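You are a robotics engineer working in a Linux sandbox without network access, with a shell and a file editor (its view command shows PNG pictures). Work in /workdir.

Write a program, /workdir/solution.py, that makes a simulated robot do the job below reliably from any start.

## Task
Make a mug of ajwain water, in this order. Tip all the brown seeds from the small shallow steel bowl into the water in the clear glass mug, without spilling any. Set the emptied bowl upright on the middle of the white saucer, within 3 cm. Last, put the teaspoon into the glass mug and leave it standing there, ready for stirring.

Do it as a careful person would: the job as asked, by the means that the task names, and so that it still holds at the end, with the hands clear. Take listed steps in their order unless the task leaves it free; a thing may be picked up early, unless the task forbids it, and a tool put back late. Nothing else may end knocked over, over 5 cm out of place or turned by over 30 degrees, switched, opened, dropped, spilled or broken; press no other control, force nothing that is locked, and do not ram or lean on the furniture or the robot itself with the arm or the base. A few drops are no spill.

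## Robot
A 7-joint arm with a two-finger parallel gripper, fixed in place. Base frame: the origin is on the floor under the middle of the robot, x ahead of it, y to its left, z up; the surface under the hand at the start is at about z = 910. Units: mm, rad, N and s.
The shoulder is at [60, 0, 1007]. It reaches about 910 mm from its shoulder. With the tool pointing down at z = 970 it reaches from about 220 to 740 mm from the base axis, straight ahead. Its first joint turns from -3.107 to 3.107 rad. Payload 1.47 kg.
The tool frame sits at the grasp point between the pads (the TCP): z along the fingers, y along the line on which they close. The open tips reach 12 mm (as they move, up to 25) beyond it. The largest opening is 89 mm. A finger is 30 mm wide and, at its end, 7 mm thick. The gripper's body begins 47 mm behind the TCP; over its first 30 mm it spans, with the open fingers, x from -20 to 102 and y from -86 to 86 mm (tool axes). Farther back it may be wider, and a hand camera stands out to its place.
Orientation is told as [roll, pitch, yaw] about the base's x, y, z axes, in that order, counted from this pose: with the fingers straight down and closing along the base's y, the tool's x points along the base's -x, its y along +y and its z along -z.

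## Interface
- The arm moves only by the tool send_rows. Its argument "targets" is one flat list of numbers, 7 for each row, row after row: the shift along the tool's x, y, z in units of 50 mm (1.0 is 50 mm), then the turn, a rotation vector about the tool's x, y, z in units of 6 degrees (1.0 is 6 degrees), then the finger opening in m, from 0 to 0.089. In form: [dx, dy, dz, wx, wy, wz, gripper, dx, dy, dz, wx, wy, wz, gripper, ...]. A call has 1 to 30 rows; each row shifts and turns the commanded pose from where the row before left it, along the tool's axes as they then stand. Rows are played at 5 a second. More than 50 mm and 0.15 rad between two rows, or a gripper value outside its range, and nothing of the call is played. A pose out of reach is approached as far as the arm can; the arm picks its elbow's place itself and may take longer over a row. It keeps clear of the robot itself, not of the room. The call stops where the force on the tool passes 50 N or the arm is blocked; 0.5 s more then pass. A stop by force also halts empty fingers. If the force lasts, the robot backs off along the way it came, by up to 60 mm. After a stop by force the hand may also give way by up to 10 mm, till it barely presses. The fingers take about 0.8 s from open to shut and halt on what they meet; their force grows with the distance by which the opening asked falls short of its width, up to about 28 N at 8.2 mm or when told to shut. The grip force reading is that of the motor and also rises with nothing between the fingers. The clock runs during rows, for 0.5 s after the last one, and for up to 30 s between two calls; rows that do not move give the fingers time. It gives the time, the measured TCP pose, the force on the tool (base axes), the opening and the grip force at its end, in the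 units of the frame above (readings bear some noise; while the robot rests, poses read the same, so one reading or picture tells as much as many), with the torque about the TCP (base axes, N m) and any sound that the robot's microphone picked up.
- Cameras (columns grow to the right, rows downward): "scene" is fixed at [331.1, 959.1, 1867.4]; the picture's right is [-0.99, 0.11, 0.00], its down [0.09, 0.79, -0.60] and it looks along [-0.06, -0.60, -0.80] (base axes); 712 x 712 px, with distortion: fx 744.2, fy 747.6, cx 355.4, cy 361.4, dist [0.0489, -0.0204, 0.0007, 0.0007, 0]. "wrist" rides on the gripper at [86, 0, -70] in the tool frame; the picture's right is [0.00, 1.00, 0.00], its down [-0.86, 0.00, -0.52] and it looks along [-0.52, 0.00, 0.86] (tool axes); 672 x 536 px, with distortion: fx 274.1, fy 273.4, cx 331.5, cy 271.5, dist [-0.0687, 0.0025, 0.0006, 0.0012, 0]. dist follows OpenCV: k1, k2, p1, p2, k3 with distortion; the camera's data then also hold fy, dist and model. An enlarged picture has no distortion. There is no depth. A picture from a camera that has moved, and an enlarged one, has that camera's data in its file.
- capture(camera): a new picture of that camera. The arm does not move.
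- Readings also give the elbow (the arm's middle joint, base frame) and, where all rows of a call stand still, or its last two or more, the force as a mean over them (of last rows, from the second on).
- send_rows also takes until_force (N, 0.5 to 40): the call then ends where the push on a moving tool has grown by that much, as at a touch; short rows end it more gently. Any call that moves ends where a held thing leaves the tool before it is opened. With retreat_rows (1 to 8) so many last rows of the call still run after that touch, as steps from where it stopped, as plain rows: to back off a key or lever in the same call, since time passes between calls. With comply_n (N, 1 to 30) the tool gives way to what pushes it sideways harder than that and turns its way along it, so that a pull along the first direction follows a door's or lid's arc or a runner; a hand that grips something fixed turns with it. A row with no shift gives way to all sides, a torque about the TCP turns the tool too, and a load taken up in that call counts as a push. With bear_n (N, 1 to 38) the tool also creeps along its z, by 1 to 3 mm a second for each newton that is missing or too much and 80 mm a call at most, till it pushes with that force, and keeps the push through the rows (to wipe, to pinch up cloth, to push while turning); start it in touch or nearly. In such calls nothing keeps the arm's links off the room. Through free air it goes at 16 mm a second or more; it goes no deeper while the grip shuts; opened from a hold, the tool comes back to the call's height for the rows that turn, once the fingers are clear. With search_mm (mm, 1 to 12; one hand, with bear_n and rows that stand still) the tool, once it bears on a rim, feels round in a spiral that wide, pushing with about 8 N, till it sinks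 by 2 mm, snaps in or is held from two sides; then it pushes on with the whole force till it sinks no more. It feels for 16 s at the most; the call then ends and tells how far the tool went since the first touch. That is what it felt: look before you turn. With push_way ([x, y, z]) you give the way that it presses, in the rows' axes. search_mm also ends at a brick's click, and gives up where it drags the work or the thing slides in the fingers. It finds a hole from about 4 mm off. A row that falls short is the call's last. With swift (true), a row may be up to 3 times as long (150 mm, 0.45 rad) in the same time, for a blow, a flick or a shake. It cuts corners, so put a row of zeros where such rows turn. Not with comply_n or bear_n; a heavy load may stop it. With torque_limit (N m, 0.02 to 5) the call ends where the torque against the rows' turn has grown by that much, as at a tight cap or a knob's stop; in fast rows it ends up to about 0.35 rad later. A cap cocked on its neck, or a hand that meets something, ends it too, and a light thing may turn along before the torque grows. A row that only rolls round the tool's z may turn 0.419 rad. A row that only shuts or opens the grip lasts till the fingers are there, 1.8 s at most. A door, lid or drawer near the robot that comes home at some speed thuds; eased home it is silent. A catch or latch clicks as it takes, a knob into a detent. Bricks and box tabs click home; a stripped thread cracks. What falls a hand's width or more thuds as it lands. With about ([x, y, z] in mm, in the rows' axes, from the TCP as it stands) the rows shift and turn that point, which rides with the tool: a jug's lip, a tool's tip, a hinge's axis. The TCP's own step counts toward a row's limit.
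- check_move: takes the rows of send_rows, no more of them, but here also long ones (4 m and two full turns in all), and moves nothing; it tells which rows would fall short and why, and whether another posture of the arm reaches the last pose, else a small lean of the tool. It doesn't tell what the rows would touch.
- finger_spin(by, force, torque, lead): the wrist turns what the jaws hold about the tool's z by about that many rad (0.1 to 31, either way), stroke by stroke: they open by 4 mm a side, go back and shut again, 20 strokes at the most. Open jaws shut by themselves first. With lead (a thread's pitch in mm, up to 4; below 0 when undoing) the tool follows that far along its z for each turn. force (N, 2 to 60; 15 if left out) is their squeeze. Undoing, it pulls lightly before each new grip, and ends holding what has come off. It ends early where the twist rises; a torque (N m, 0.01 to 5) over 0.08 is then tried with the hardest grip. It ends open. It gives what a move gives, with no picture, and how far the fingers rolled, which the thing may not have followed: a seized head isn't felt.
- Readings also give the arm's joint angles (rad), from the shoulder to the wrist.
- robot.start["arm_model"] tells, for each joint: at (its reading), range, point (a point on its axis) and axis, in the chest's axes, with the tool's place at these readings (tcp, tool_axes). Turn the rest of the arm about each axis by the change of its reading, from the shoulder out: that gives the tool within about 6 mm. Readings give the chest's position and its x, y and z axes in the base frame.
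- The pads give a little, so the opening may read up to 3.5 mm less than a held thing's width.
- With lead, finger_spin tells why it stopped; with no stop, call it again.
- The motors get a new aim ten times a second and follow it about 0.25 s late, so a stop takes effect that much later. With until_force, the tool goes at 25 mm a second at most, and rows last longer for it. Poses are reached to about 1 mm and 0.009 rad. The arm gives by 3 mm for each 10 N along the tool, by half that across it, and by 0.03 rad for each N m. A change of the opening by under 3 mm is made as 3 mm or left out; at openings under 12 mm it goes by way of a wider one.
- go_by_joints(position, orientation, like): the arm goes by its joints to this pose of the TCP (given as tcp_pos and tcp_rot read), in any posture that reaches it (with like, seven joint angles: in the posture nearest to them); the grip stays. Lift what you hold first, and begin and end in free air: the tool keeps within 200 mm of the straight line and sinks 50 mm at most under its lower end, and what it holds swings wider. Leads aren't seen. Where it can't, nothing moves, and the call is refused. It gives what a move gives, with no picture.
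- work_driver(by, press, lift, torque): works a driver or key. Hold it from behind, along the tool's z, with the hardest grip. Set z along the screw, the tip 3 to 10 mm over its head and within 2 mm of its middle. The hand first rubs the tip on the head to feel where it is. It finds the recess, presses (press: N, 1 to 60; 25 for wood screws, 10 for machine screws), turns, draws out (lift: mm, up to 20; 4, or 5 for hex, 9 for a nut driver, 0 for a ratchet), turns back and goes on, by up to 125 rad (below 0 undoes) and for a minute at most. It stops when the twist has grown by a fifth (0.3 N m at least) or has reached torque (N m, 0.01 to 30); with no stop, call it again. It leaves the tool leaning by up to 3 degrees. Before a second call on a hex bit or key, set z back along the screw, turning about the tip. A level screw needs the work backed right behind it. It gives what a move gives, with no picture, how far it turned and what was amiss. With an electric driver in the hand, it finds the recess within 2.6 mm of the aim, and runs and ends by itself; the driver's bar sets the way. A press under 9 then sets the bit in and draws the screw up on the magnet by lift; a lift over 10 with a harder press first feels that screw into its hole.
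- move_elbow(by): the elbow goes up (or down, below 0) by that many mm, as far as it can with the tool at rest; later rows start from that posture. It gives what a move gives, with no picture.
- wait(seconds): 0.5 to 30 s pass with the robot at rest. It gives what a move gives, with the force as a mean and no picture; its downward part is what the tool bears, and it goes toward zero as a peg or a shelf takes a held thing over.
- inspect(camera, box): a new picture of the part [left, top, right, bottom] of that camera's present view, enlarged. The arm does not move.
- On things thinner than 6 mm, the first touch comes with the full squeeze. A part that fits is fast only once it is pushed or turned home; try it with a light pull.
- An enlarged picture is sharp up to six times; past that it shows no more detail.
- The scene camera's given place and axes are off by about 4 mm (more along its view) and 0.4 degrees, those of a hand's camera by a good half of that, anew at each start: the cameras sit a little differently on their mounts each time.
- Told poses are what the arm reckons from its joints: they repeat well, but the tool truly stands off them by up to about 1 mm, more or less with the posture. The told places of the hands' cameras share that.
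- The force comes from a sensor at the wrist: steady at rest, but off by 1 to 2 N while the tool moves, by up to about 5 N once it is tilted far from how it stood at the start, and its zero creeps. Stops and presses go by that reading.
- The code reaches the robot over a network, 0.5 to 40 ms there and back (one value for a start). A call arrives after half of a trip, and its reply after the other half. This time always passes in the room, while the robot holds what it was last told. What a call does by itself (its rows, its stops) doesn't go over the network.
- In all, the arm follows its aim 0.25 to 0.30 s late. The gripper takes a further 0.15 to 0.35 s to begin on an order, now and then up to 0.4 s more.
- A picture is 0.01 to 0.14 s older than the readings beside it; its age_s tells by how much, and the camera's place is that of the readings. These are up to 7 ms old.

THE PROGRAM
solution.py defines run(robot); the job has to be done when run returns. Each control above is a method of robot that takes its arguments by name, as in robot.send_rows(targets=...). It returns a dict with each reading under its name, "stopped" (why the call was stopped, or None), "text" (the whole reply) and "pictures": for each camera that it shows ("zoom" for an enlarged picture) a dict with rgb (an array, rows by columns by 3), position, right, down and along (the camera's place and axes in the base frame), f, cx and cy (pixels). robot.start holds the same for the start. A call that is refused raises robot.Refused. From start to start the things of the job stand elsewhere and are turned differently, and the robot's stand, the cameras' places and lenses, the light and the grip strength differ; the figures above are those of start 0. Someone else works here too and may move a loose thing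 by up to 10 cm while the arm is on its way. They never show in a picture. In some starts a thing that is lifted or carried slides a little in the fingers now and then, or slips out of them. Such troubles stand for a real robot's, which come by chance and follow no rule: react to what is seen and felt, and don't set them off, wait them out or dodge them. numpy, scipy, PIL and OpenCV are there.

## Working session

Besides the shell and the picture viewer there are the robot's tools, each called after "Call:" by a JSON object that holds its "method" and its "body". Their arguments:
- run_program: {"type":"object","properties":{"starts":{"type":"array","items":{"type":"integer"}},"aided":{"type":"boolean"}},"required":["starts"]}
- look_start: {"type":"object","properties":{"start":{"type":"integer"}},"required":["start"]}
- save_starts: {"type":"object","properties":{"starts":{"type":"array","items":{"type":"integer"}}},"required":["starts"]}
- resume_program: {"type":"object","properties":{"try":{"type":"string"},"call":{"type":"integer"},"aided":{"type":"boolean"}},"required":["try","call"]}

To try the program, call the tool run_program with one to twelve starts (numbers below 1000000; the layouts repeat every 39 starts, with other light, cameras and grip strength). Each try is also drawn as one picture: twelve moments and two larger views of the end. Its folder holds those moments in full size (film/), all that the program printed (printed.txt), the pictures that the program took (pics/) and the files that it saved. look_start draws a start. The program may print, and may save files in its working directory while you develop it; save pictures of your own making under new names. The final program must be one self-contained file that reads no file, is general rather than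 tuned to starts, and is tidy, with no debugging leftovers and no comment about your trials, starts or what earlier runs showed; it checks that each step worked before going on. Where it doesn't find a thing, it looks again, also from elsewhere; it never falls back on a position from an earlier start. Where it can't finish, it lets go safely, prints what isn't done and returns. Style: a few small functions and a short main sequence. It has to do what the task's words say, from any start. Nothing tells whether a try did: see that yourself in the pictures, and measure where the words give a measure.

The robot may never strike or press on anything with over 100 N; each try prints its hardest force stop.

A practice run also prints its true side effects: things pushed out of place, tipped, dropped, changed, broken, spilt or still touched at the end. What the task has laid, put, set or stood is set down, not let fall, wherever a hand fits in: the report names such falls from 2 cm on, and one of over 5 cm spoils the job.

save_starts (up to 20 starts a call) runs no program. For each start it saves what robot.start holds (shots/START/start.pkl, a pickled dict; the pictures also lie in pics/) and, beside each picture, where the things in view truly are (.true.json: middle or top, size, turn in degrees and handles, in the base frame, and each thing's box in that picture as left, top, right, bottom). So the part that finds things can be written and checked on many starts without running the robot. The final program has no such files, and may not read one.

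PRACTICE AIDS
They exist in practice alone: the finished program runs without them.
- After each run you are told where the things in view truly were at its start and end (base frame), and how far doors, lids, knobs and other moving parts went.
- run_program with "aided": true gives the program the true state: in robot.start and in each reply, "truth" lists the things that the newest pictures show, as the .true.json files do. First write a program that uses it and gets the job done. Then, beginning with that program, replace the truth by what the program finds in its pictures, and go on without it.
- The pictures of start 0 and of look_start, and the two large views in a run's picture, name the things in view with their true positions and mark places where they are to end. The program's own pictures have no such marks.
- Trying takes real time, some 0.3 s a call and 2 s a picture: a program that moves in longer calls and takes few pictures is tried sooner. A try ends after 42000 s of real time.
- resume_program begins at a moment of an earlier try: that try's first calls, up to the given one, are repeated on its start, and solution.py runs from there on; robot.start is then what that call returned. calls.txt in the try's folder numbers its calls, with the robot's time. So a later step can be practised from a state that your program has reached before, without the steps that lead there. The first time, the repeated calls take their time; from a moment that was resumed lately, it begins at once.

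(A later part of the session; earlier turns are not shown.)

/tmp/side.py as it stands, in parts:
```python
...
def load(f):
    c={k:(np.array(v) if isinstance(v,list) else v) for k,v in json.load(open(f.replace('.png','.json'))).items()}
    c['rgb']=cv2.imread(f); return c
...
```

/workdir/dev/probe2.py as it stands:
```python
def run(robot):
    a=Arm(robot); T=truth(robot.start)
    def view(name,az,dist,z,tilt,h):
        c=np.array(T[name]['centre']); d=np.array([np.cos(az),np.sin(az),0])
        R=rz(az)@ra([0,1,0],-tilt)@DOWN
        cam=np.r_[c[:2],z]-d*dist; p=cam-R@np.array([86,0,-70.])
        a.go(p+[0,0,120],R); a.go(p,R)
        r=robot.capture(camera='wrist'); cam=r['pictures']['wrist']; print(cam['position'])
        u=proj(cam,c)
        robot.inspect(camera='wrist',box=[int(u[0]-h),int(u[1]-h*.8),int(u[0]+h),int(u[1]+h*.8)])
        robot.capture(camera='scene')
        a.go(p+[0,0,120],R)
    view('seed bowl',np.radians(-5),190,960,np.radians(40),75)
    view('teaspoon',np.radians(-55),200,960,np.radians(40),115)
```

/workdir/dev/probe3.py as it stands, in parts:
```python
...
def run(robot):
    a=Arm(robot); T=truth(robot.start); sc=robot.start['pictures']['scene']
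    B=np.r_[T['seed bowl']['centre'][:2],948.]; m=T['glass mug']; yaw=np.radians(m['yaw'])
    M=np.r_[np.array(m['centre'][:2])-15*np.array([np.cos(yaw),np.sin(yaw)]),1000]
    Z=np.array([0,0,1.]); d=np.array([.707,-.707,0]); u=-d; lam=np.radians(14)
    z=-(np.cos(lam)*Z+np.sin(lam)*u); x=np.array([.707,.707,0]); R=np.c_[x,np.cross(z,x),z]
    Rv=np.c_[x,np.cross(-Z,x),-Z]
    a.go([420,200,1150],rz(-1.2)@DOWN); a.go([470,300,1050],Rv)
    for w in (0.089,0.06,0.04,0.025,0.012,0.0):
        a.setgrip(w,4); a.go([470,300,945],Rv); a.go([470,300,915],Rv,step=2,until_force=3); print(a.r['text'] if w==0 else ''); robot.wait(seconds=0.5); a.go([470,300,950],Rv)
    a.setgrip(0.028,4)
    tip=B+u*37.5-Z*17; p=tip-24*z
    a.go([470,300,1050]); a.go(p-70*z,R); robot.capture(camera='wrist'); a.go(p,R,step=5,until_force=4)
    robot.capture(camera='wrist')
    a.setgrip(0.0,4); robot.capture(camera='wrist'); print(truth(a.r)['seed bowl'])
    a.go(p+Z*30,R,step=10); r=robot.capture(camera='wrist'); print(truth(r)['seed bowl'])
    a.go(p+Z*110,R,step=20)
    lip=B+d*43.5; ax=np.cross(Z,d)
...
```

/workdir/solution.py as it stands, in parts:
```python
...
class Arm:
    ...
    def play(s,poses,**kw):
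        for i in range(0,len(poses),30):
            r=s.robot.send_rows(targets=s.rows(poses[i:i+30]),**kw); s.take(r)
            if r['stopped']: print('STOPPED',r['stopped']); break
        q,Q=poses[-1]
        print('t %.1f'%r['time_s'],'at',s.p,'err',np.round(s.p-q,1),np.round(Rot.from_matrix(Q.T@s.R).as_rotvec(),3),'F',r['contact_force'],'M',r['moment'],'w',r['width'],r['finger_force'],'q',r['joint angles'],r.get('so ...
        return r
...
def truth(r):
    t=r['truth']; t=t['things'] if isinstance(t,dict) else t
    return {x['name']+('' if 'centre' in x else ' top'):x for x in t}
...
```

View /tmp/m.png

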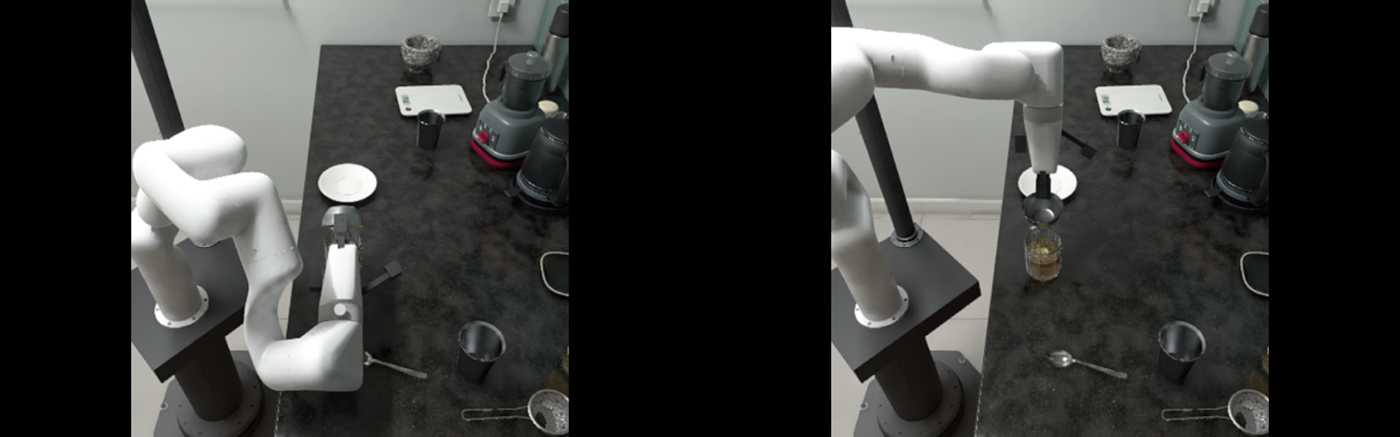

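```bash
cd /workdir; cat > dev/p_motion.py <<'E'
"""Ajwain water: tip the seeds into the mug, set the bowl on the saucer, stand the spoon in the mug.

Units are mm, rad and N. A pose is a 4 x 4 matrix in the base frame; most helpers take stacks of them.
"""
from itertools import product

import cv2
import numpy as np
from scipy import ndimage
from scipy.spatial.transform import Rotation

COUNTER = 910.0
X, Y, Z = np.eye(3)
DOWN = np.diag([1.0, -1.0, -1.0, 1.0])
CAMERA = np.array([86.0, 0.0, -70.0])
TIP = 25.0
OPEN, AJAR, SHUT = 0.089, 0.028, 0.0
inv, deg = np.linalg.inv, np.radians


class Trouble(Exception):
    """A step did not work."""


class Slipped(Trouble):
    """The fingers have lost what they held."""


# ---------------------------------------------------------------- poses

def shift(vector):
    vector = np.asarray(vector, float)
    pose = np.tile(np.eye(4), vector.shape[:-1] + (1, 1))
    pose[..., :3, 3] = vector
    return pose


def turn(axis, angle=1.0):
    vector = np.asarray(angle, float)[..., None] * axis
    pose = shift(0 * vector)
    pose[..., :3, :3] = Rotation.from_rotvec(vector.reshape(-1, 3)).as_matrix().reshape(vector.shape + (3,))
    return pose


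def rotvec(pose):
    return Rotation.from_matrix(pose[..., :3, :3].reshape(-1, 3, 3)).as_rotvec().reshape(pose.shape[:-2] + (3,))


def place(pose):
    return pose[..., :3, 3]


def apply(pose, points):
    return points @ np.swapaxes(pose[..., :3, :3], -1, -2) + place(pose)[..., None, :]


def gap(a, b):
    """Distance and angle between two poses."""
    step = inv(a) @ b
    return np.linalg.norm(place(step), axis=-1), np.linalg.norm(rotvec(step), axis=-1)


def split(pose, twist):
    """Place, heading and lean of a tool pose; the heading lies within half a turn of bearing + twist."""
    upright = pose @ DOWN
    heading = np.arctan2(upright[..., 1, 0] - upright[..., 0, 1], upright[..., 0, 0] + upright[..., 1, 1])
    middle = np.arctan2(pose[..., 1, 3], pose[..., 0, 3]) + twist
    heading = middle + (heading - middle + np.pi) % (2 * np.pi) - np.pi
    return np.concatenate([place(pose), heading[..., None], rotvec(turn(Z, -heading) @ upright)], -1)


def join(parts):
    return shift(parts[..., :3]) @ turn(Z, parts[..., 3]) @ turn(parts[..., 4:]) @ DOWN


def fill_in(start, goals, step, swing):
    """Poses from start through the goals, at most step mm and swing rad apart."""
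    path = []
    for goal in goals:
        distance, angle = gap(start, goal)
        count = int(max(distance / step, angle / swing)) + 1
        share = np.arange(1, count + 1)[:, None] / count
        path += list(shift(share * (place(goal) - place(start))) @ start @ turn(share * rotvec(inv(start) @ goal)))
        start = goal
    return path


# ---------------------------------------------------------------- the arm

class Arm:
    """Sends rows, and keeps the commanded pose, the grip and the last readings."""

    def __init__(self, robot):
        self.robot, self.model = robot, robot.start["arm_model"]
        self.grip, self.holding, self.pose = OPEN, False, np.eye(4)
        self.read(robot.start, None)

    def read(self, reply, aim):
        self.reply, self.joints = reply, np.array(reply["joint angles"])
        roll, pitch, yaw = reply["tcp_rot"]
        self.measured = shift(reply["tcp_pos"]) @ turn(Z, yaw) @ turn(Y, pitch) @ turn(X, roll) @ turn(Y, np.pi)
        arrived = aim is not None and np.all(np.array(gap(aim, self.measured)) < (3.0, 0.025))
        self.pose = aim if arrived else self.measured
        return arrived

    def rows(self, path):
        steps = inv([self.pose, *path[:-1]]) @ path
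        return np.c_[place(steps) / 50, rotvec(steps) / deg(6), np.full(len(path), self.grip)].ravel().tolist()

    def move(self, *goals, step=35.0, swing=0.12, touch=None):
        """Goes through the goals. With touch (N) it stops at a contact, and tells whether there was one."""
        path = fill_in(self.pose, goals, step, swing)
        for first in range(0, len(path), 30):
            part = path[first:first + 30]
            reply = self.robot.send_rows(targets=self.rows(part), **({"until_force": touch} if touch else {}))
            self.read(reply, None if reply["stopped"] else part[-1])
            if self.holding and reply["width"] < 1.5:
                self.holding = False
                raise Slipped("it slipped out of the fingers")
            if reply["stopped"] and touch:
                return True
            if reply["stopped"] or gap(part[-1], self.measured)[0] > 8:
                raise Trouble(reply["stopped"] or "the arm fell short of its aim")
        return False

    def set_grip(self, opening):
        self.grip, self.holding = opening, False
        self.move(*[self.pose] * 4)

    def arc(self, goals, count):
        """Straight ways to the goals on which the wrist never winds through its stop."""
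        start, ends = split(self.pose, -self.joints[6]), split(goals, 0.0)[..., None, :]
        share = (1 - np.cos(np.linspace(0, np.pi, count + 1)[1:, None])) / 2
        return join(start + share * (ends - start))

    def travel(self, goal, step=40.0):
        distance, angle = np.sum(gap(*(lambda way: (way[:-1], way[1:]))(self.arc(goal, 20))), axis=1)
        self.move(*self.arc(goal, int(1.6 * max(distance / step, angle / 0.14)) + 2), step=48, swing=0.148)

    def picture(self):
        return self.robot.capture(camera="wrist")["pictures"]["wrist"]

    def chain(self, joints):
        """Tool poses, and the points and axes of the joints, for a stack of joint angles."""
        chest = np.array(self.robot.start["chest position"])
        pose, points, axes = shift(np.tile(chest, (len(joints), 1))), [], []
        for angle, at, point, axis in zip(joints.T, *(np.array(self.model[k]) for k in ("at", "point", "axis"))):
            points.append(pose[:, :3, :3] @ point + place(pose))
            axes.append(pose[:, :3, :3] @ axis)
            pose = pose @ shift(point) @ turn(axis, angle - at) @ shift(-point)
        tool = shift(self.model["tcp"])
        tool[:3, :3] = np.transpose(self.model["tool_axes"])
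        return pose @ tool, np.stack(points, 1), np.stack(axes, 1)

    def strain(self, paths):
        """For each path, how far following it would take the arm from an easy posture."""
        joints = np.tile(self.joints, (len(paths), 1))
        low, high = np.transpose(self.model["range"]) + [[0, 0, 0, 0.3, 0, 0, -0.45], [0, 0, 0, -0.2, 0, 0, 0.45]]
        cost = np.zeros(len(paths))
        for goal in np.swapaxes(paths, 0, 1):
            before = joints
            for _ in range(3):
                tool, points, axes = self.chain(joints)
                error = np.c_[(place(goal) - place(tool)) / 300, rotvec(goal @ inv(tool))]
                slope = np.concatenate([np.cross(axes, place(tool)[:, None] - points) / 300, axes], -1)
                square = np.swapaxes(slope, 1, 2) @ slope + 0.002 * np.eye(6)
                joints = joints + np.clip((slope @ np.linalg.solve(square, error[..., None]))[..., 0], -0.4, 0.4)
            room = np.minimum(joints - low, high - joints)
            cost += 300 * np.linalg.norm(error, axis=1) ** 2 * 10 + 20 * np.sum(np.maximum(0.45 - room, 0) ** 2, axis=1)
            cost += 0.5 * np.sum((joints - before)[:, :6] ** 2, axis=1) + 0.1 * np.abs(joints - before)[:, 6]
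        return cost

    def choose(self, ways, cost):
        """The number of the cheapest of these series of poses that the arm can follow from where it is."""
        paths = np.concatenate([self.arc(ways[:, 0], 10), ways[:, 1:]], 1)
        cost = cost + self.strain(paths)
        for number in np.argsort(cost)[:12]:
            if "would fall short" not in self.robot.check_move(targets=self.rows(paths[number])):
                self.last_cost = cost[number]
                return number
        raise Trouble("it is out of reach")
E
cat > dev/p_task0.py <<'E'

# ---------------------------------------------------------------- clearance
CELL = 5.0
GRID = np.stack(np.meshgrid(np.arange(-300, 1100, CELL), np.arange(-900, 1100, CELL), indexing="ij"), -1)
HAND = np.array([(x, y, z) for z, xs, ys in [
    (-20, (-15, 15), (-35, 0, 35)), (-48, (-22, 22), (-62, -30, 0, 30, 62)), (-85, (-55, 0, 35), (-50, 0, 50)),
    (-130, (-55, 0, 45), (-45, 0, 45)), (-190, (-50, 0, 50), (-50, 0, 50)), (-260, (-55, 0, 55), (-55, 0, 55)),
    (-55, (70, 100), (-15, 15)), (-80, (75, 103), (-15, 15))] for x in xs for y in ys], float)

def crowding(heights, ways):
    points = apply(ways, HAND)
    cells = np.moveaxis((points[..., :2] - GRID[0, 0]) / CELL, -1, 0)
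    cost = 0
    for margin in (5, 15, 30):
        grown = ndimage.maximum_filter(heights, 2 * int(margin / CELL) + 1)
        depth = ndimage.map_coordinates(grown, cells, order=0, mode="nearest") + margin - points[..., 2]
        cost = cost + np.clip(depth, 0, 25).max(axis=(1, 2)) * 6 / margin
    return cost

BOWL_RIM, MUG_RIM = COUNTER + 38.5, COUNTER + 90
BOWL_R = 43.5
CARRY = COUNTER + 160
HEADINGS = deg(np.arange(0, 360, 15))

def pinch(side, lean=deg(20)):
    return shift([42, 0, 5]) @ turn(Y, lean) @ turn(Z, side * np.pi / 2) @ DOWN

def at_height(pose, z):
    return shift(np.multiply.outer(z - pose[..., 2, 3], Z)) @ pose

def survey_pose(bearing):
    return shift([60,0,0]) @ turn(Z, bearing) @ shift([390, 0, COUNTER + 340]) @ turn(Y, deg(-42)) @ DOWN

def survey(arm):
    views=[]
    for k,b in enumerate(deg(np.arange(-50,101,25))):
        arm.travel(survey_pose(b))
        if k==0: arm.read(arm.robot.move_elbow(by=200), arm.pose)
        views.append(arm.picture())
    return views

def pick_bowl(arm, world):
    bowl = world.find("bowl")
    options = list(product(HEADINGS, (1, -1), deg([20, 28])))
    grips = np.array([turn(Z, h) @ pinch(s, l) for h, s, l in options])
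    arm.set_grip(AJAR)
    for _ in range(4):
        g = shift(place(bowl)) @ grips
        ways = np.stack([at_height(g, CARRY), g @ shift(-45 * Z), g], 1)
        k = arm.choose(ways, crowding(world.heights("bowl"), ways[:, 1:]) + np.array([5.0 * (l > deg(21)) for _, _, l in options]))
        print('bowl grasp', np.degrees(options[k][0]), options[k][1:], arm.last_cost)
        arm.travel(ways[k, 0])
        seen = world.find("bowl", arm.picture())
        moved = gap(seen, bowl)[0]; bowl = seen
        if moved > 15: continue
        g = shift(place(bowl)) @ grips[k]
        arm.move(g @ shift(-45 * Z))
        seen = world.find("bowl", arm.picture())
        moved = gap(seen, bowl)[0]; bowl = seen
        if moved < 6: break
        arm.move(at_height(arm.pose, CARRY))
    g = shift(place(bowl)) @ grips[k]
    arm.move(g, step=5, touch=4)
    arm.picture()
    arm.set_grip(SHUT); arm.holding = True
    arm.picture()
    arm.move(at_height(g, CARRY), step=15)
    return inv(pinch(options[k][1]))

def tipped(mug, heading, tilt):
    """Pose of the bowl with its lip over the mug; the bowl's x points away from the lip."""
    above = np.interp(tilt, deg([0, 40, 55, 70, 120]), [62, 34, 20, 14, 11])
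    return shift(place(mug)) @ turn(Z, heading) @ shift(np.multiply.outer(above, Z) + 14 * X) @ turn(Y, -tilt) @ shift(BOWL_R * X)

def pour(arm, world, held):
    mug = world.find("mug"); arm.picture()
    tilts = deg(np.arange(0, 121, 15))
    for _ in range(4):
        ways = np.array([tipped(mug, h, tilts) @ inv(held) for h in HEADINGS])
        k = arm.choose(ways, crowding(world.heights("bowl"), ways))
        print('pour', np.degrees(HEADINGS[k]), arm.last_cost)
        arm.travel(ways[k, 0], step=30)
        seen = world.find("mug", arm.picture())
        moved = gap(seen, mug)[0]; mug = seen
        if moved < 15: break
    def go(a, b, s): arm.move(*tipped(mug, HEADINGS[k], deg(np.linspace(a, b, int(abs(b - a) / s) + 1))) @ inv(held), swing=.14)
    go(0, 40, 4)
    mug = world.find("mug", arm.picture())
    go(40, 85, 2); arm.picture()
    go(85, 120, 2); arm.move(*[arm.pose] * 5); arm.picture()
    go(120, 0, 6); arm.picture()

def set_bowl(arm, world, held):
    saucer = world.find("saucer")
    for _ in range(4):
        g = shift(np.r_[place(saucer)[:2], BOWL_RIM + 6]) @ turn(Z, HEADINGS) @ inv(held)
        ways = np.stack([at_height(g, CARRY), g @ shift(-45 * Z), g], 1)
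        k = arm.choose(ways, crowding(world.heights("bowl"), ways[:, 1:]))
        print('set', np.degrees(HEADINGS[k]), arm.last_cost)
        arm.travel(ways[k, 0], step=30)
        seen = world.find("saucer", arm.picture())
        moved = gap(seen, saucer)[0]; saucer = seen
        if moved < 4: break
    arm.move(shift(15 * Z) @ g[k], step=20); arm.picture()
    arm.move(shift(-8 * Z) @ g[k], step=2, touch=2)
    arm.set_grip(AJAR)
    arm.move(arm.pose @ shift(-45 * Z), step=15); arm.move(at_height(arm.pose, CARRY)); arm.picture()

def spoon_grip(pitch, side):
    """Tool pose in the spoon's frame (x to its tip, origin on the counter): the lowest finger corner is on the counter."""
    corner = -15 * np.sign(pitch) if pitch else 0
    return shift([-40 + (8 if pitch == 0 else 22 if pitch < 0 else 0), 0, 0]) @ turn(Y, -pitch) @ shift([-corner, 0, TIP]) @ turn(Z, side) @ DOWN

def pick_spoon(arm, world):
    spoon = world.find("spoon")
    options = list(product(deg([-20, -10, 0, 10, 20, 30, 40]), (0, np.pi)))
    grips = np.array([spoon_grip(*o) for o in options])
    liking = np.array([abs(p - deg(30)) * 8 + 6 * (s > 0) for p, s in options])
    for _ in range(4):
        g = spoon @ grips
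        ways = np.stack([at_height(g, CARRY - 10), shift(40 * Z) @ g, g], 1)
        k = arm.choose(ways, crowding(world.heights("spoon"), ways[:, 1:]) + liking)
        print('spoon', np.degrees(options[k]), arm.last_cost)
        arm.travel(ways[k, 0])
        seen = world.find("spoon", arm.picture())
        moved = gap(seen, spoon)[0]; spoon = seen
        if moved > 15: continue
        arm.move(shift(30 * Z) @ spoon @ grips[k])
        seen = world.find("spoon", arm.picture())
        moved = gap(seen, spoon)[0]; spoon = seen
        if moved < 6: break
        arm.move(at_height(arm.pose, CARRY))
    g = spoon @ grips[k]
    arm.move(shift(8 * Z) @ g, step=10)
    arm.move(shift(-5 * Z) @ g, step=1.5, touch=2.5)
    arm.picture()
    arm.set_grip(SHUT); arm.holding = True
    held = inv(arm.pose) @ spoon
    arm.picture()
    arm.move(at_height(g, CARRY - 10), step=15); arm.picture()
    return held

def stood(mug, heading, lean):
    return shift(np.r_[place(mug)[:2], COUNTER + 9]) @ turn(Z, heading) @ shift(np.tan(lean) * 30 * X) @ turn(Y, np.pi / 2 - lean) @ shift([-74.5, 0, -11])

def stand_spoon(arm, world, held):
    mug = world.find("mug")
    options = list(product(HEADINGS, deg([15, 25])))
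    for _ in range(4):
        ends = np.array([stood(mug, *o) for o in options])
        ways = np.stack([shift(115 * Z) @ ends, ends @ shift(-70 * X), ends], 1) @ inv(held)
        k = arm.choose(ways, crowding(world.heights("spoon"), ways))
        print('stand', np.degrees(options[k]), arm.last_cost)
        arm.move(at_height(arm.pose, CARRY + 40))
        arm.travel(ways[k, 0], step=30)
        seen = world.find("mug", arm.picture())
        moved = gap(seen, mug)[0]; mug = seen
        if moved < 4: break
    arm.move(ways[k, 1], step=15); arm.picture()
    arm.move(ends[k] @ shift(-15 * X) @ inv(held), step=5, touch=3); 
    arm.move(ends[k] @ shift(8 * X) @ inv(held), step=1.5, touch=2); print('bottom at', place(inv(ends[k]) @ arm.pose @ held)); arm.picture()
    arm.set_grip(0.022); arm.picture()
    arm.move(arm.pose @ shift(-50 * Z), step=12)
    arm.move(at_height(arm.pose, CARRY + 60)); arm.picture()

class World:
    NAMES = dict(bowl="seed bowl", mug="glass mug", saucer="saucer", spoon="teaspoon")
    def __init__(s, robot): s.robot = robot
    def find(s, kind, view=None):
        t = s.robot.known[s.NAMES[kind]]; c = np.array(t["centre"]); yaw = deg(t["yaw"])
        if kind == "mug": return shift(np.r_[c[:2] - 15 * np.array([np.cos(yaw), np.sin(yaw)]), MUG_RIM])
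        if kind == "spoon": return shift(np.r_[c[:2], COUNTER]) @ turn(Z, yaw)
        return shift(np.r_[c[:2], BOWL_RIM if kind == "bowl" else 930])
    def heights(s, but):
        h = np.full(GRID.shape[:2], COUNTER - 15)
        for t in s.robot.all.values():
            if "size" not in t or "centre" not in t or t["name"] == s.NAMES[but]: continue
            q = (GRID - t["centre"][:2]) @ turn(Z, deg(t["yaw"]))[:2, :2]
            m = np.sum((q / t["size"][:2] * 2) ** 2, -1) < 1.1
            h[m] = np.maximum(h[m], t["foot_top_z"][1])
        return h

def job(robot):
    arm = Arm(robot); world = World(robot)
    survey(arm)
    for _ in range(3):
        try:
            held = pick_bowl(arm, world); pour(arm, world, held); set_bowl(arm, world, held); break
        except Slipped: print("SLIPPED bowl"); arm.picture(); robot.capture(camera="scene"); robot.wait(seconds=1); arm.move(at_height(arm.pose, CARRY)); arm.picture()
    for _ in range(3):
        try:
            held = pick_spoon(arm, world); stand_spoon(arm, world, held); break
        except Slipped: print("SLIPPED spoon"); arm.picture(); robot.capture(camera="scene"); arm.set_grip(AJAR); arm.move(at_height(arm.pose, CARRY)); arm.picture()
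E
cat > dev/p_log.py <<'E'

import pickle, sys, os
class Logged:
    """Development wrapper: logs calls and stores pictures with the truth."""
    def __init__(s, robot):
        s._r = robot; s.start = robot.start; s.Refused = robot.Refused; s.known = {}; s.all = {}; s.log = []; s.last = robot.start; s.n = 0; s.lines=[]
        s.note(robot.start)
    def note(s, r):
        for t in r.get("truth", []):
            if "centre" in t:
                s.known[t["name"]] = t; s.all[(t["name"], t["yaw"] if t["name"] == "steel tumbler" and 0 else 0, round(t["centre"][1] / 300) if t["name"] == "steel tumbler" else 0)] = t
    def __getattr__(s, name):
        def call(**kw):
            r = getattr(s._r, name)(**kw); s.n += 1; s.note(r)
            f = sys._getframe(1); names = []
            while f and f.f_code.co_name not in ("run", "<module>"): names.append(f.f_code.co_name); f = f.f_back
            where = "<".join(n for n in names if n not in ("move", "picture", "job", "call"))
            if "tcp_pos" in r:
                s.last = r
                extra = [l[:110] for l in r["text"].split("\n") if not l.startswith(("time_s", "tcp_", "contact_f", "moment", "width", "finger_f", "joint", "elbow", "chest", "mean f"))]
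                s.lines.append(f"{s.n} {where} t={r['time_s']} p={r['tcp_pos']} F={r['contact_force']} w={r['width']} ff={r['finger_force']} q={np.round(r['joint angles'],2).tolist()} {extra or ''}")
            elif name == "check_move":
                if "would fall short" in r: s.lines.append(f"{s.n} {where} check: {r['text'][:200]}")
            for cam, p in r.get("pictures", {}).items():
                s.log.append(dict(n=s.n, where=where, cam=cam, view={k: v for k, v in p.items() if k != "rgb"}, jpg=cv2.imencode(".png", p["rgb"])[1], truth=dict(s.known), seen=[t["name"] for t in r.get("truth", [])], tcp_pos=s.last["tcp_pos"], tcp_rot=s.last["tcp_rot"], width=s.last["width"]))
                k = s.known
                s.lines.append(f"{s.n} {where} PIC " + " ".join(f"{n[-5:]}={k[n]['centre']},{k[n]['yaw']},{k[n]['tilt']}" for n in ("seed bowl", "glass mug", "saucer", "teaspoon") if n in k))
            return r
        return call

_say = print
def run(robot):
    r = Logged(robot)
    global print
    def print(*a): r.lines.append("# " + " ".join(map(str, a)))
    try:
        job(r)
    except Exception as e:
        import traceback; r.lines.append(traceback.format_exc()); _say("EXC", repr(e))
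    finally:
        pickle.dump(dict(pics=r.log, all=r.all, start={k: v for k, v in robot.start.items() if k != "pictures"}), open("log.pkl", "wb"))
        open("log.txt", "w").write("\n".join(r.lines) + "\n")
        for l in r.lines:
            if l.startswith("# SL") or l.startswith("# Not"): _say(l)
E
cat dev/p_motion.py dev/p_task0.py dev/p_log.py > solution.py; python3 -c "
import pickle,numpy as np,time
import solution as S
class R: start=pickle.load(open('shots/0/start.pkl','rb'))
a=S.Arm(R); print(a.pose.round(2)); print(a.chain(a.joints[None])[0].round(2))
w=S.survey_pose(np.radians([-50,0,50,100.])); t=time.time(); print(a.strain(a.arc(w,10)),time.time()-t); print(w[1].round(2)); print(S.pinch(1).round(2)); print(S.spoon_grip(.5,0).round(2))"
```

```text
[[-1.0000e+00  0.0000e+00  0.0000e+00  2.3850e+02]
 [ 0.0000e+00  1.0000e+00  0.0000e+00  3.1310e+02]
 [-0.0000e+00  0.0000e+00 -1.0000e+00  1.2508e+03]
 [ 0.0000e+00  0.0000e+00  0.0000e+00  1.0000e+00]]
[[[-1.00000e+00  0.00000e+00  0.00000e+00  2.39110e+02]
  [ 0.00000e+00  1.00000e+00  0.00000e+00  3.12690e+02]
  [-0.00000e+00  0.00000e+00 -1.00000e+00  1.25079e+03]
  [ 0.00000e+00  0.00000e+00  0.00000e+00  1.00000e+00]]]
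[0.63131165 0.45800913 0.39191549 0.33503241] 0.012988805770874023
[[ 7.40e-01  0.00e+00  6.70e-01  4.50e+02]
 [ 0.00e+00 -1.00e+00  0.00e+00  0.00e+00]
 [ 6.70e-01  0.00e+00 -7.40e-01  1.25e+03]
 [ 0.00e+00  0.00e+00  0.00e+00  1.00e+00]]
[[ 0.    0.94 -0.34 42.  ]
 [ 1.   -0.    0.    0.  ]
 [-0.   -0.34 -0.94  5.  ]
 [ 0.    0.    0.    1.  ]]
[[  0.88   0.     0.48 -38.82]
 [  0.    -1.     0.     0.  ]
 [  0.48   0.    -0.88  29.13]
 [  0.     0.     0.     1.  ]]
```

Call:
{"method": "run_program", "body": {"starts": [15], "aided": true}}

```text
start 15: the program ran to its end; ended at 147 s after 105 calls; force stops 0; side effects: none; picture: runs/007_start15/film.png
truly, at the start (base frame, mm): seed bowl middle [573.0, 441.0, 929.0], turned -170.0 degrees; glass mug middle [334.0, 276.0, 955.0], turned 160.0 degrees; saucer middle [165.0, 463.0, 920.0], turned 146.0 degrees; teaspoon middle [568.0, 168.0, 918.0], turned -149.0 degrees
truly, at the end (base frame, mm): seed bowl middle [167.0, 462.0, 936.0], turned 106.0 degrees; glass mug middle [334.0, 276.0, 955.0], turned 160.0 degrees; saucer middle [165.0, 463.0, 920.0], turned 146.0 degrees; teaspoon middle [345.0, 257.0, 978.0], turned 74.0 degrees; steel tumbler middle [675.0, 280.0, 957.0], turned -45.0 degrees
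truly, parts that move: kettle switch turns from 0 (shut) to 14 (open) degrees: 0 at the start, 0 to 0 on the way, 0 at the end; kettle lid turns from 0 (shut) to 82 (open) degrees: -0 at the start, -0 to -0 on the way, -0 at the end; grinder dial turns from 0 (shut) to 144 (open) degrees: 0 at the start, 0 to 0 on the way, 0 at the end; kitchen scale tare button slides from 0 (shut) to 2 (open) mm: -0 at the start, -0 to -0 on the way, -0 at the end; induction plate heat dial turns from 210 (shut) to 0 (open) degrees: 210 at the start, 210 to 210 on the way, 210 at the end
# SLIPPED spoon
```

```bash
cd /workdir; ls runs runs/007_start15; cut -c1-230 runs/007_start15/log.txt | sed 's/ bowl=.*spoon=/ spoon=/' | grep -v "^[0-9]* *survey PIC" | tail -75
```

```text
runs:
002_start0
003_start15
004_start15
005_start15
006_start15
007_start15

runs/007_start15:
calls.txt
film
film.png
log.pkl
log.txt
pics
printed.txt
solution.py
33 pour PIC  spoon=[568.0, 168.0, 918.0],-149.0,0
34 go<pour t=53.8 p=[349.0, 286.9, 1098.8] F=[0.6, -0.4, -0.9] w=5.9 ff=27.5 q=[1.1, -0.76, -0.58, 2.6, 0.88, 0.71, -0.02] 
35 pour PIC  spoon=[568.0, 168.0, 918.0],-149.0,0
36 go<pour t=58.0 p=[348.3, 237.4, 1082.7] F=[1.1, 0.4, -0.8] w=5.9 ff=27.6 q=[1.32, -1.1, -1.19, 2.79, 1.18, 0.77, -0.7] 
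37 pour t=59.6 p=[348.8, 237.6, 1083.0] F=[1.3, 0.4, -0.5] w=5.9 ff=27.2 q=[1.32, -1.09, -1.18, 2.79, 1.18, 0.77, -0.7] 
38 pour PIC  spoon=[568.0, 168.0, 918.0],-149.0,0
39 go<pour t=64.4 p=[349.8, 369.9, 1068.7] F=[-0.2, 0.6, -0.5] w=5.9 ff=27.3 q=[0.97, 0.22, 0.04, 1.45, -0.2, 1.76, 1.01] 
40 pour PIC  spoon=[568.0, 168.0, 918.0],-149.0,0
# set 119.99999999999999 0.08000226549263616
42 travel<set_bowl t=67.9 p=[145.6, 499.7, 1070.7] F=[-0.2, 0.1, -0.5] w=5.9 ff=27.3 q=[1.33, 0.38, 0.23, 1.23, -0.27, 1.83, 1.01] 
43 set_bowl PIC  spoon=[568.0, 168.0, 918.0],-149.0,0
44 set_bowl t=69.5 p=[145.6, 500.1, 976.4] F=[-0.1, 0.3, -0.7] w=5.9 ff=26.7 q=[1.3, 0.37, 0.24, 1.52, -0.26, 1.56, 1.06] 
45 set_bowl PIC  spoon=[568.0, 168.0, 918.0],-149.0,0
46 set_bowl t=71.7 p=[145.9, 500.0, 964.8] F=[-0.2, 0.3, 0.0] w=5.9 ff=27.3 q=[1.3, 0.37, 0.24, 1.55, -0.27, 1.53, 1.07] ['stopped in row 8: the force on the tool changed by as much as was asked; the commanded pose now lies on the
47 set_grip<set_bowl t=73.7 p=[145.9, 500.1, 964.8] F=[-0.1, 0.3, -0.2] w=28.0 ff=0.1 q=[1.3, 0.37, 0.24, 1.55, -0.27, 1.53, 1.07] 
48 set_bowl t=74.8 p=[138.0, 513.3, 1006.9] F=[0.0, 0.4, -0.4] w=28.0 ff=0.0 q=[1.33, 0.41, 0.25, 1.37, -0.27, 1.67, 1.06] 
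49 set_bowl t=76.0 p=[137.9, 512.9, 1070.5] F=[-0.2, 0.5, -0.3] w=28.0 ff=0.0 q=[1.35, 0.44, 0.25, 1.15, -0.28, 1.86, 1.03] 
50 set_bowl PIC  spoon=[568.0, 168.0, 918.0],-149.0,0
# spoon [-10.   0.] 5.996767091003579
52 travel<pick_spoon t=82.7 p=[545.1, 218.0, 1060.5] F=[0.3, 0.1, -0.5] w=28.0 ff=0.1 q=[0.66, 0.08, -0.3, 1.71, 0.14, 1.24, 2.59] 
53 travel<pick_spoon t=84.8 p=[593.3, 184.2, 1059.9] F=[0.0, 0.2, -0.3] w=28.0 ff=0.0 q=[0.63, 0.16, -0.34, 1.64, 0.1, 1.19, 2.86] 
54 pick_spoon PIC  spoon=[568.0, 168.0, 918.0],-149.0,0
55 pick_spoon t=86.1 p=[593.8, 184.1, 966.7] F=[-0.2, 0.0, -0.2] w=28.0 ff=0.1 q=[0.62, 0.2, -0.33, 1.85, 0.13, 0.93, 2.83] 
56 pick_spoon PIC  spoon=[550.0, 216.0, 918.0],-154.0,6
57 pick_spoon t=87.3 p=[593.3, 183.9, 1068.9] F=[0.0, 0.2, -0.6] w=28.0 ff=0.1 q=[0.61, 0.16, -0.33, 1.61, 0.1, 1.21, 2.87] 
# spoon [-10.   0.] 6.171359078051072
59 travel<pick_spoon t=88.6 p=[576.4, 230.0, 1059.7] F=[-0.1, 0.3, 0.1] w=28.0 ff=0.1 q=[0.68, 0.16, -0.29, 1.64, 0.06, 1.18, 3.06] 
60 pick_spoon PIC  spoon=[551.0, 214.0, 918.0],-154.0,13
61 pick_spoon t=89.8 p=[577.2, 227.4, 966.0] F=[-0.1, -0.2, -0.3] w=28.0 ff=0.1 q=[0.75, 0.21, -0.36, 1.85, 0.11, 0.92, 3.02] 
62 pick_spoon PIC  spoon=[551.0, 214.0, 918.0],-154.0,13
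63 pick_spoon t=91.1 p=[577.0, 228.0, 943.8] F=[0.2, 0.2, -0.4] w=28.0 ff=0.1 q=[0.74, 0.23, -0.36, 1.89, 0.12, 0.87, 3.01] 
64 pick_spoon t=93.1 p=[577.2, 227.9, 937.3] F=[-0.2, 0.0, 0.4] w=28.0 ff=0.0 q=[0.74, 0.24, -0.36, 1.9, 0.13, 0.85, 3.01] ['stopped in row 7: the force on the tool changed by as much as was asked; the commanded pose now lies on t
65 pick_spoon PIC  spoon=[551.0, 214.0, 918.0],-154.0,13
66 set_grip<pick_spoon t=95.1 p=[577.2, 227.9, 937.5] F=[0.2, 0.1, 0.2] w=8.4 ff=28.2 q=[0.74, 0.24, -0.36, 1.9, 0.13, 0.85, 3.01] 
67 pick_spoon PIC  spoon=[550.0, 216.0, 918.0],-158.0,12
68 pick_spoon t=97.5 p=[575.5, 226.5, 1060.1] F=[0.2, 0.2, -0.7] w=8.4 ff=28.0 q=[0.74, 0.16, -0.36, 1.64, 0.07, 1.18, 3.05] 
69 pick_spoon PIC  spoon=[548.0, 215.0, 1040.0],-158.0,12
# stand [ 0. 25.] 15.925855721711066
71 stand_spoon t=98.7 p=[575.1, 226.7, 1110.0] F=[0.3, -0.1, -0.7] w=8.4 ff=27.7 q=[0.73, 0.17, -0.36, 1.48, 0.08, 1.33, 3.06] 
72 travel<stand_spoon t=100.3 p=[563.5, 228.2, 1111.6] F=[-0.2, 0.1, -0.3] w=0.0 ff=22.4 q=[0.74, 0.08, -0.34, 1.61, 0.07, 1.24, 2.94] ['heard: thud', 'stopped in row 5: the held thing left the tool; the commanded pose is now the 
# SLIPPED spoon
73  PIC  spoon=[499.0, 297.0, 918.0],-170.0,13
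74  PIC  spoon=[499.0, 297.0, 918.0],-170.0,13
75 set_grip t=102.4 p=[563.6, 228.1, 1111.8] F=[0.5, 0.0, -0.2] w=28.0 ff=0.2 q=[0.74, 0.08, -0.34, 1.6, 0.07, 1.24, 2.94] 
76  t=103.3 p=[563.2, 228.0, 1070.0] F=[0.0, 0.1, -0.2] w=28.0 ff=0.0 q=[0.73, 0.07, -0.33, 1.74, 0.07, 1.12, 2.94] 
77  PIC  spoon=[499.0, 297.0, 918.0],-170.0,13
# spoon [0. 0.] 6.696406988439393
79 travel<pick_spoon t=110.1 p=[549.8, 258.9, 1066.3] F=[0.2, 0.2, -0.1] w=28.0 ff=0.1 q=[0.52, 0.39, -0.1, 1.23, 0.12, 1.63, 0.59] 
80 travel<pick_spoon t=116.6 p=[531.3, 300.2, 1060.7] F=[0.0, 0.0, -0.2] w=28.0 ff=0.1 q=[0.35, 0.29, 0.27, 1.42, -0.08, 1.44, -2.5] 
81 travel<pick_spoon t=118.8 p=[530.1, 302.0, 1060.7] F=[0.0, 0.0, 0.1] w=28.0 ff=0.1 q=[0.33, 0.3, 0.3, 1.4, -0.09, 1.45, -2.69] 
82 pick_spoon PIC  spoon=[499.0, 297.0, 918.0],-170.0,13
83 pick_spoon t=120.0 p=[530.3, 302.4, 965.6] F=[-0.2, 0.2, -0.1] w=28.0 ff=0.2 q=[0.32, 0.31, 0.3, 1.66, -0.1, 1.19, -2.68] 
84 pick_spoon PIC  spoon=[499.0, 297.0, 918.0],-170.0,13
85 pick_spoon t=121.2 p=[530.1, 303.0, 943.7] F=[0.1, 0.0, -0.2] w=28.0 ff=0.1 q=[0.32, 0.33, 0.3, 1.7, -0.1, 1.13, -2.67] 
86 pick_spoon t=123.5 p=[529.5, 302.6, 934.8] F=[-0.1, -0.1, 0.0] w=28.0 ff=0.1 q=[0.32, 0.34, 0.3, 1.72, -0.11, 1.11, -2.67] ['stopped in row 8: the force on the tool changed by as much as was asked; the commanded pose now lies o
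87 pick_spoon PIC  spoon=[499.0, 297.0, 918.0],-170.0,13
88 set_grip<pick_spoon t=125.9 p=[529.5, 302.7, 934.9] F=[0.2, 0.1, -0.2] w=9.1 ff=27.9 q=[0.32, 0.34, 0.3, 1.72, -0.11, 1.11, -2.67] 
89 pick_spoon PIC  spoon=[499.0, 297.0, 918.0],-171.0,14
90 pick_spoon t=128.3 p=[530.7, 302.8, 1059.7] F=[0.0, 0.3, -0.4] w=9.1 ff=28.0 q=[0.32, 0.3, 0.32, 1.4, -0.09, 1.45, -2.68] 
91 pick_spoon PIC  spoon=[500.0, 297.0, 1042.0],-171.0,14
# stand [75. 25.] 5.8442808809577125
93 stand_spoon t=129.4 p=[531.2, 302.6, 1109.4] F=[0.1, 0.3, -0.8] w=9.1 ff=28.2 q=[0.33, 0.35, 0.32, 1.2, -0.11, 1.61, -2.68] 
94 travel<stand_spoon t=135.6 p=[344.2, 253.0, 1136.2] F=[0.4, 0.7, 0.0] w=8.8 ff=27.9 q=[0.78, 0.57, 0.37, 1.03, -0.63, 2.65, -0.48] 
95 stand_spoon PIC  spoon=[343.0, 250.0, 1101.0],71.0,67
96 stand_spoon t=137.0 p=[336.3, 224.0, 1084.5] F=[0.5, 1.0, 0.1] w=8.8 ff=27.7 q=[0.68, 0.42, 0.38, 1.4, -0.51, 2.44, -0.39] 
97 stand_spoon PIC  spoon=[336.0, 222.0, 1050.0],71.0,66
98 stand_spoon t=140.0 p=[342.8, 246.7, 1033.8] F=[0.3, 0.5, 0.0] w=8.8 ff=27.5 q=[0.7, 0.53, 0.37, 1.38, -0.49, 2.37, -0.31] 
99 stand_spoon t=142.7 p=[343.5, 251.9, 1024.0] F=[0.2, 0.7, 0.8] w=8.8 ff=28.0 q=[0.71, 0.55, 0.37, 1.38, -0.48, 2.35, -0.3] ['stopped in row 11: the force on the tool changed by as much as was asked; the commanded pose now lies 
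# bottom at [-3.82638693 -0.12372127  0.19507017]
100 stand_spoon PIC  spoon=[343.0, 250.0, 989.0],71.0,66
101 set_grip<stand_spoon t=144.5 p=[343.4, 251.9, 1024.1] F=[0.3, 0.9, 0.7] w=21.7 ff=0.0 q=[0.71, 0.55, 0.37, 1.37, -0.48, 2.35, -0.3] 
102 stand_spoon PIC  spoon=[345.0, 257.0, 978.0],74.0,54
103 stand_spoon t=146.1 p=[355.5, 295.0, 1045.2] F=[0.3, 0.6, 0.1] w=21.7 ff=0.1 q=[0.82, 0.74, 0.35, 1.0, -0.55, 2.53, -0.35] 
104 stand_spoon t=147.3 p=[356.1, 295.1, 1130.2] F=[0.7, 0.7, 0.2] w=21.7 ff=0.1 q=[0.96, 0.87, 0.27, 0.54, -0.83, 2.8, -0.69] 
105 stand_spoon PIC  spoon=[345.0, 257.0, 978.0],74.0,54
```

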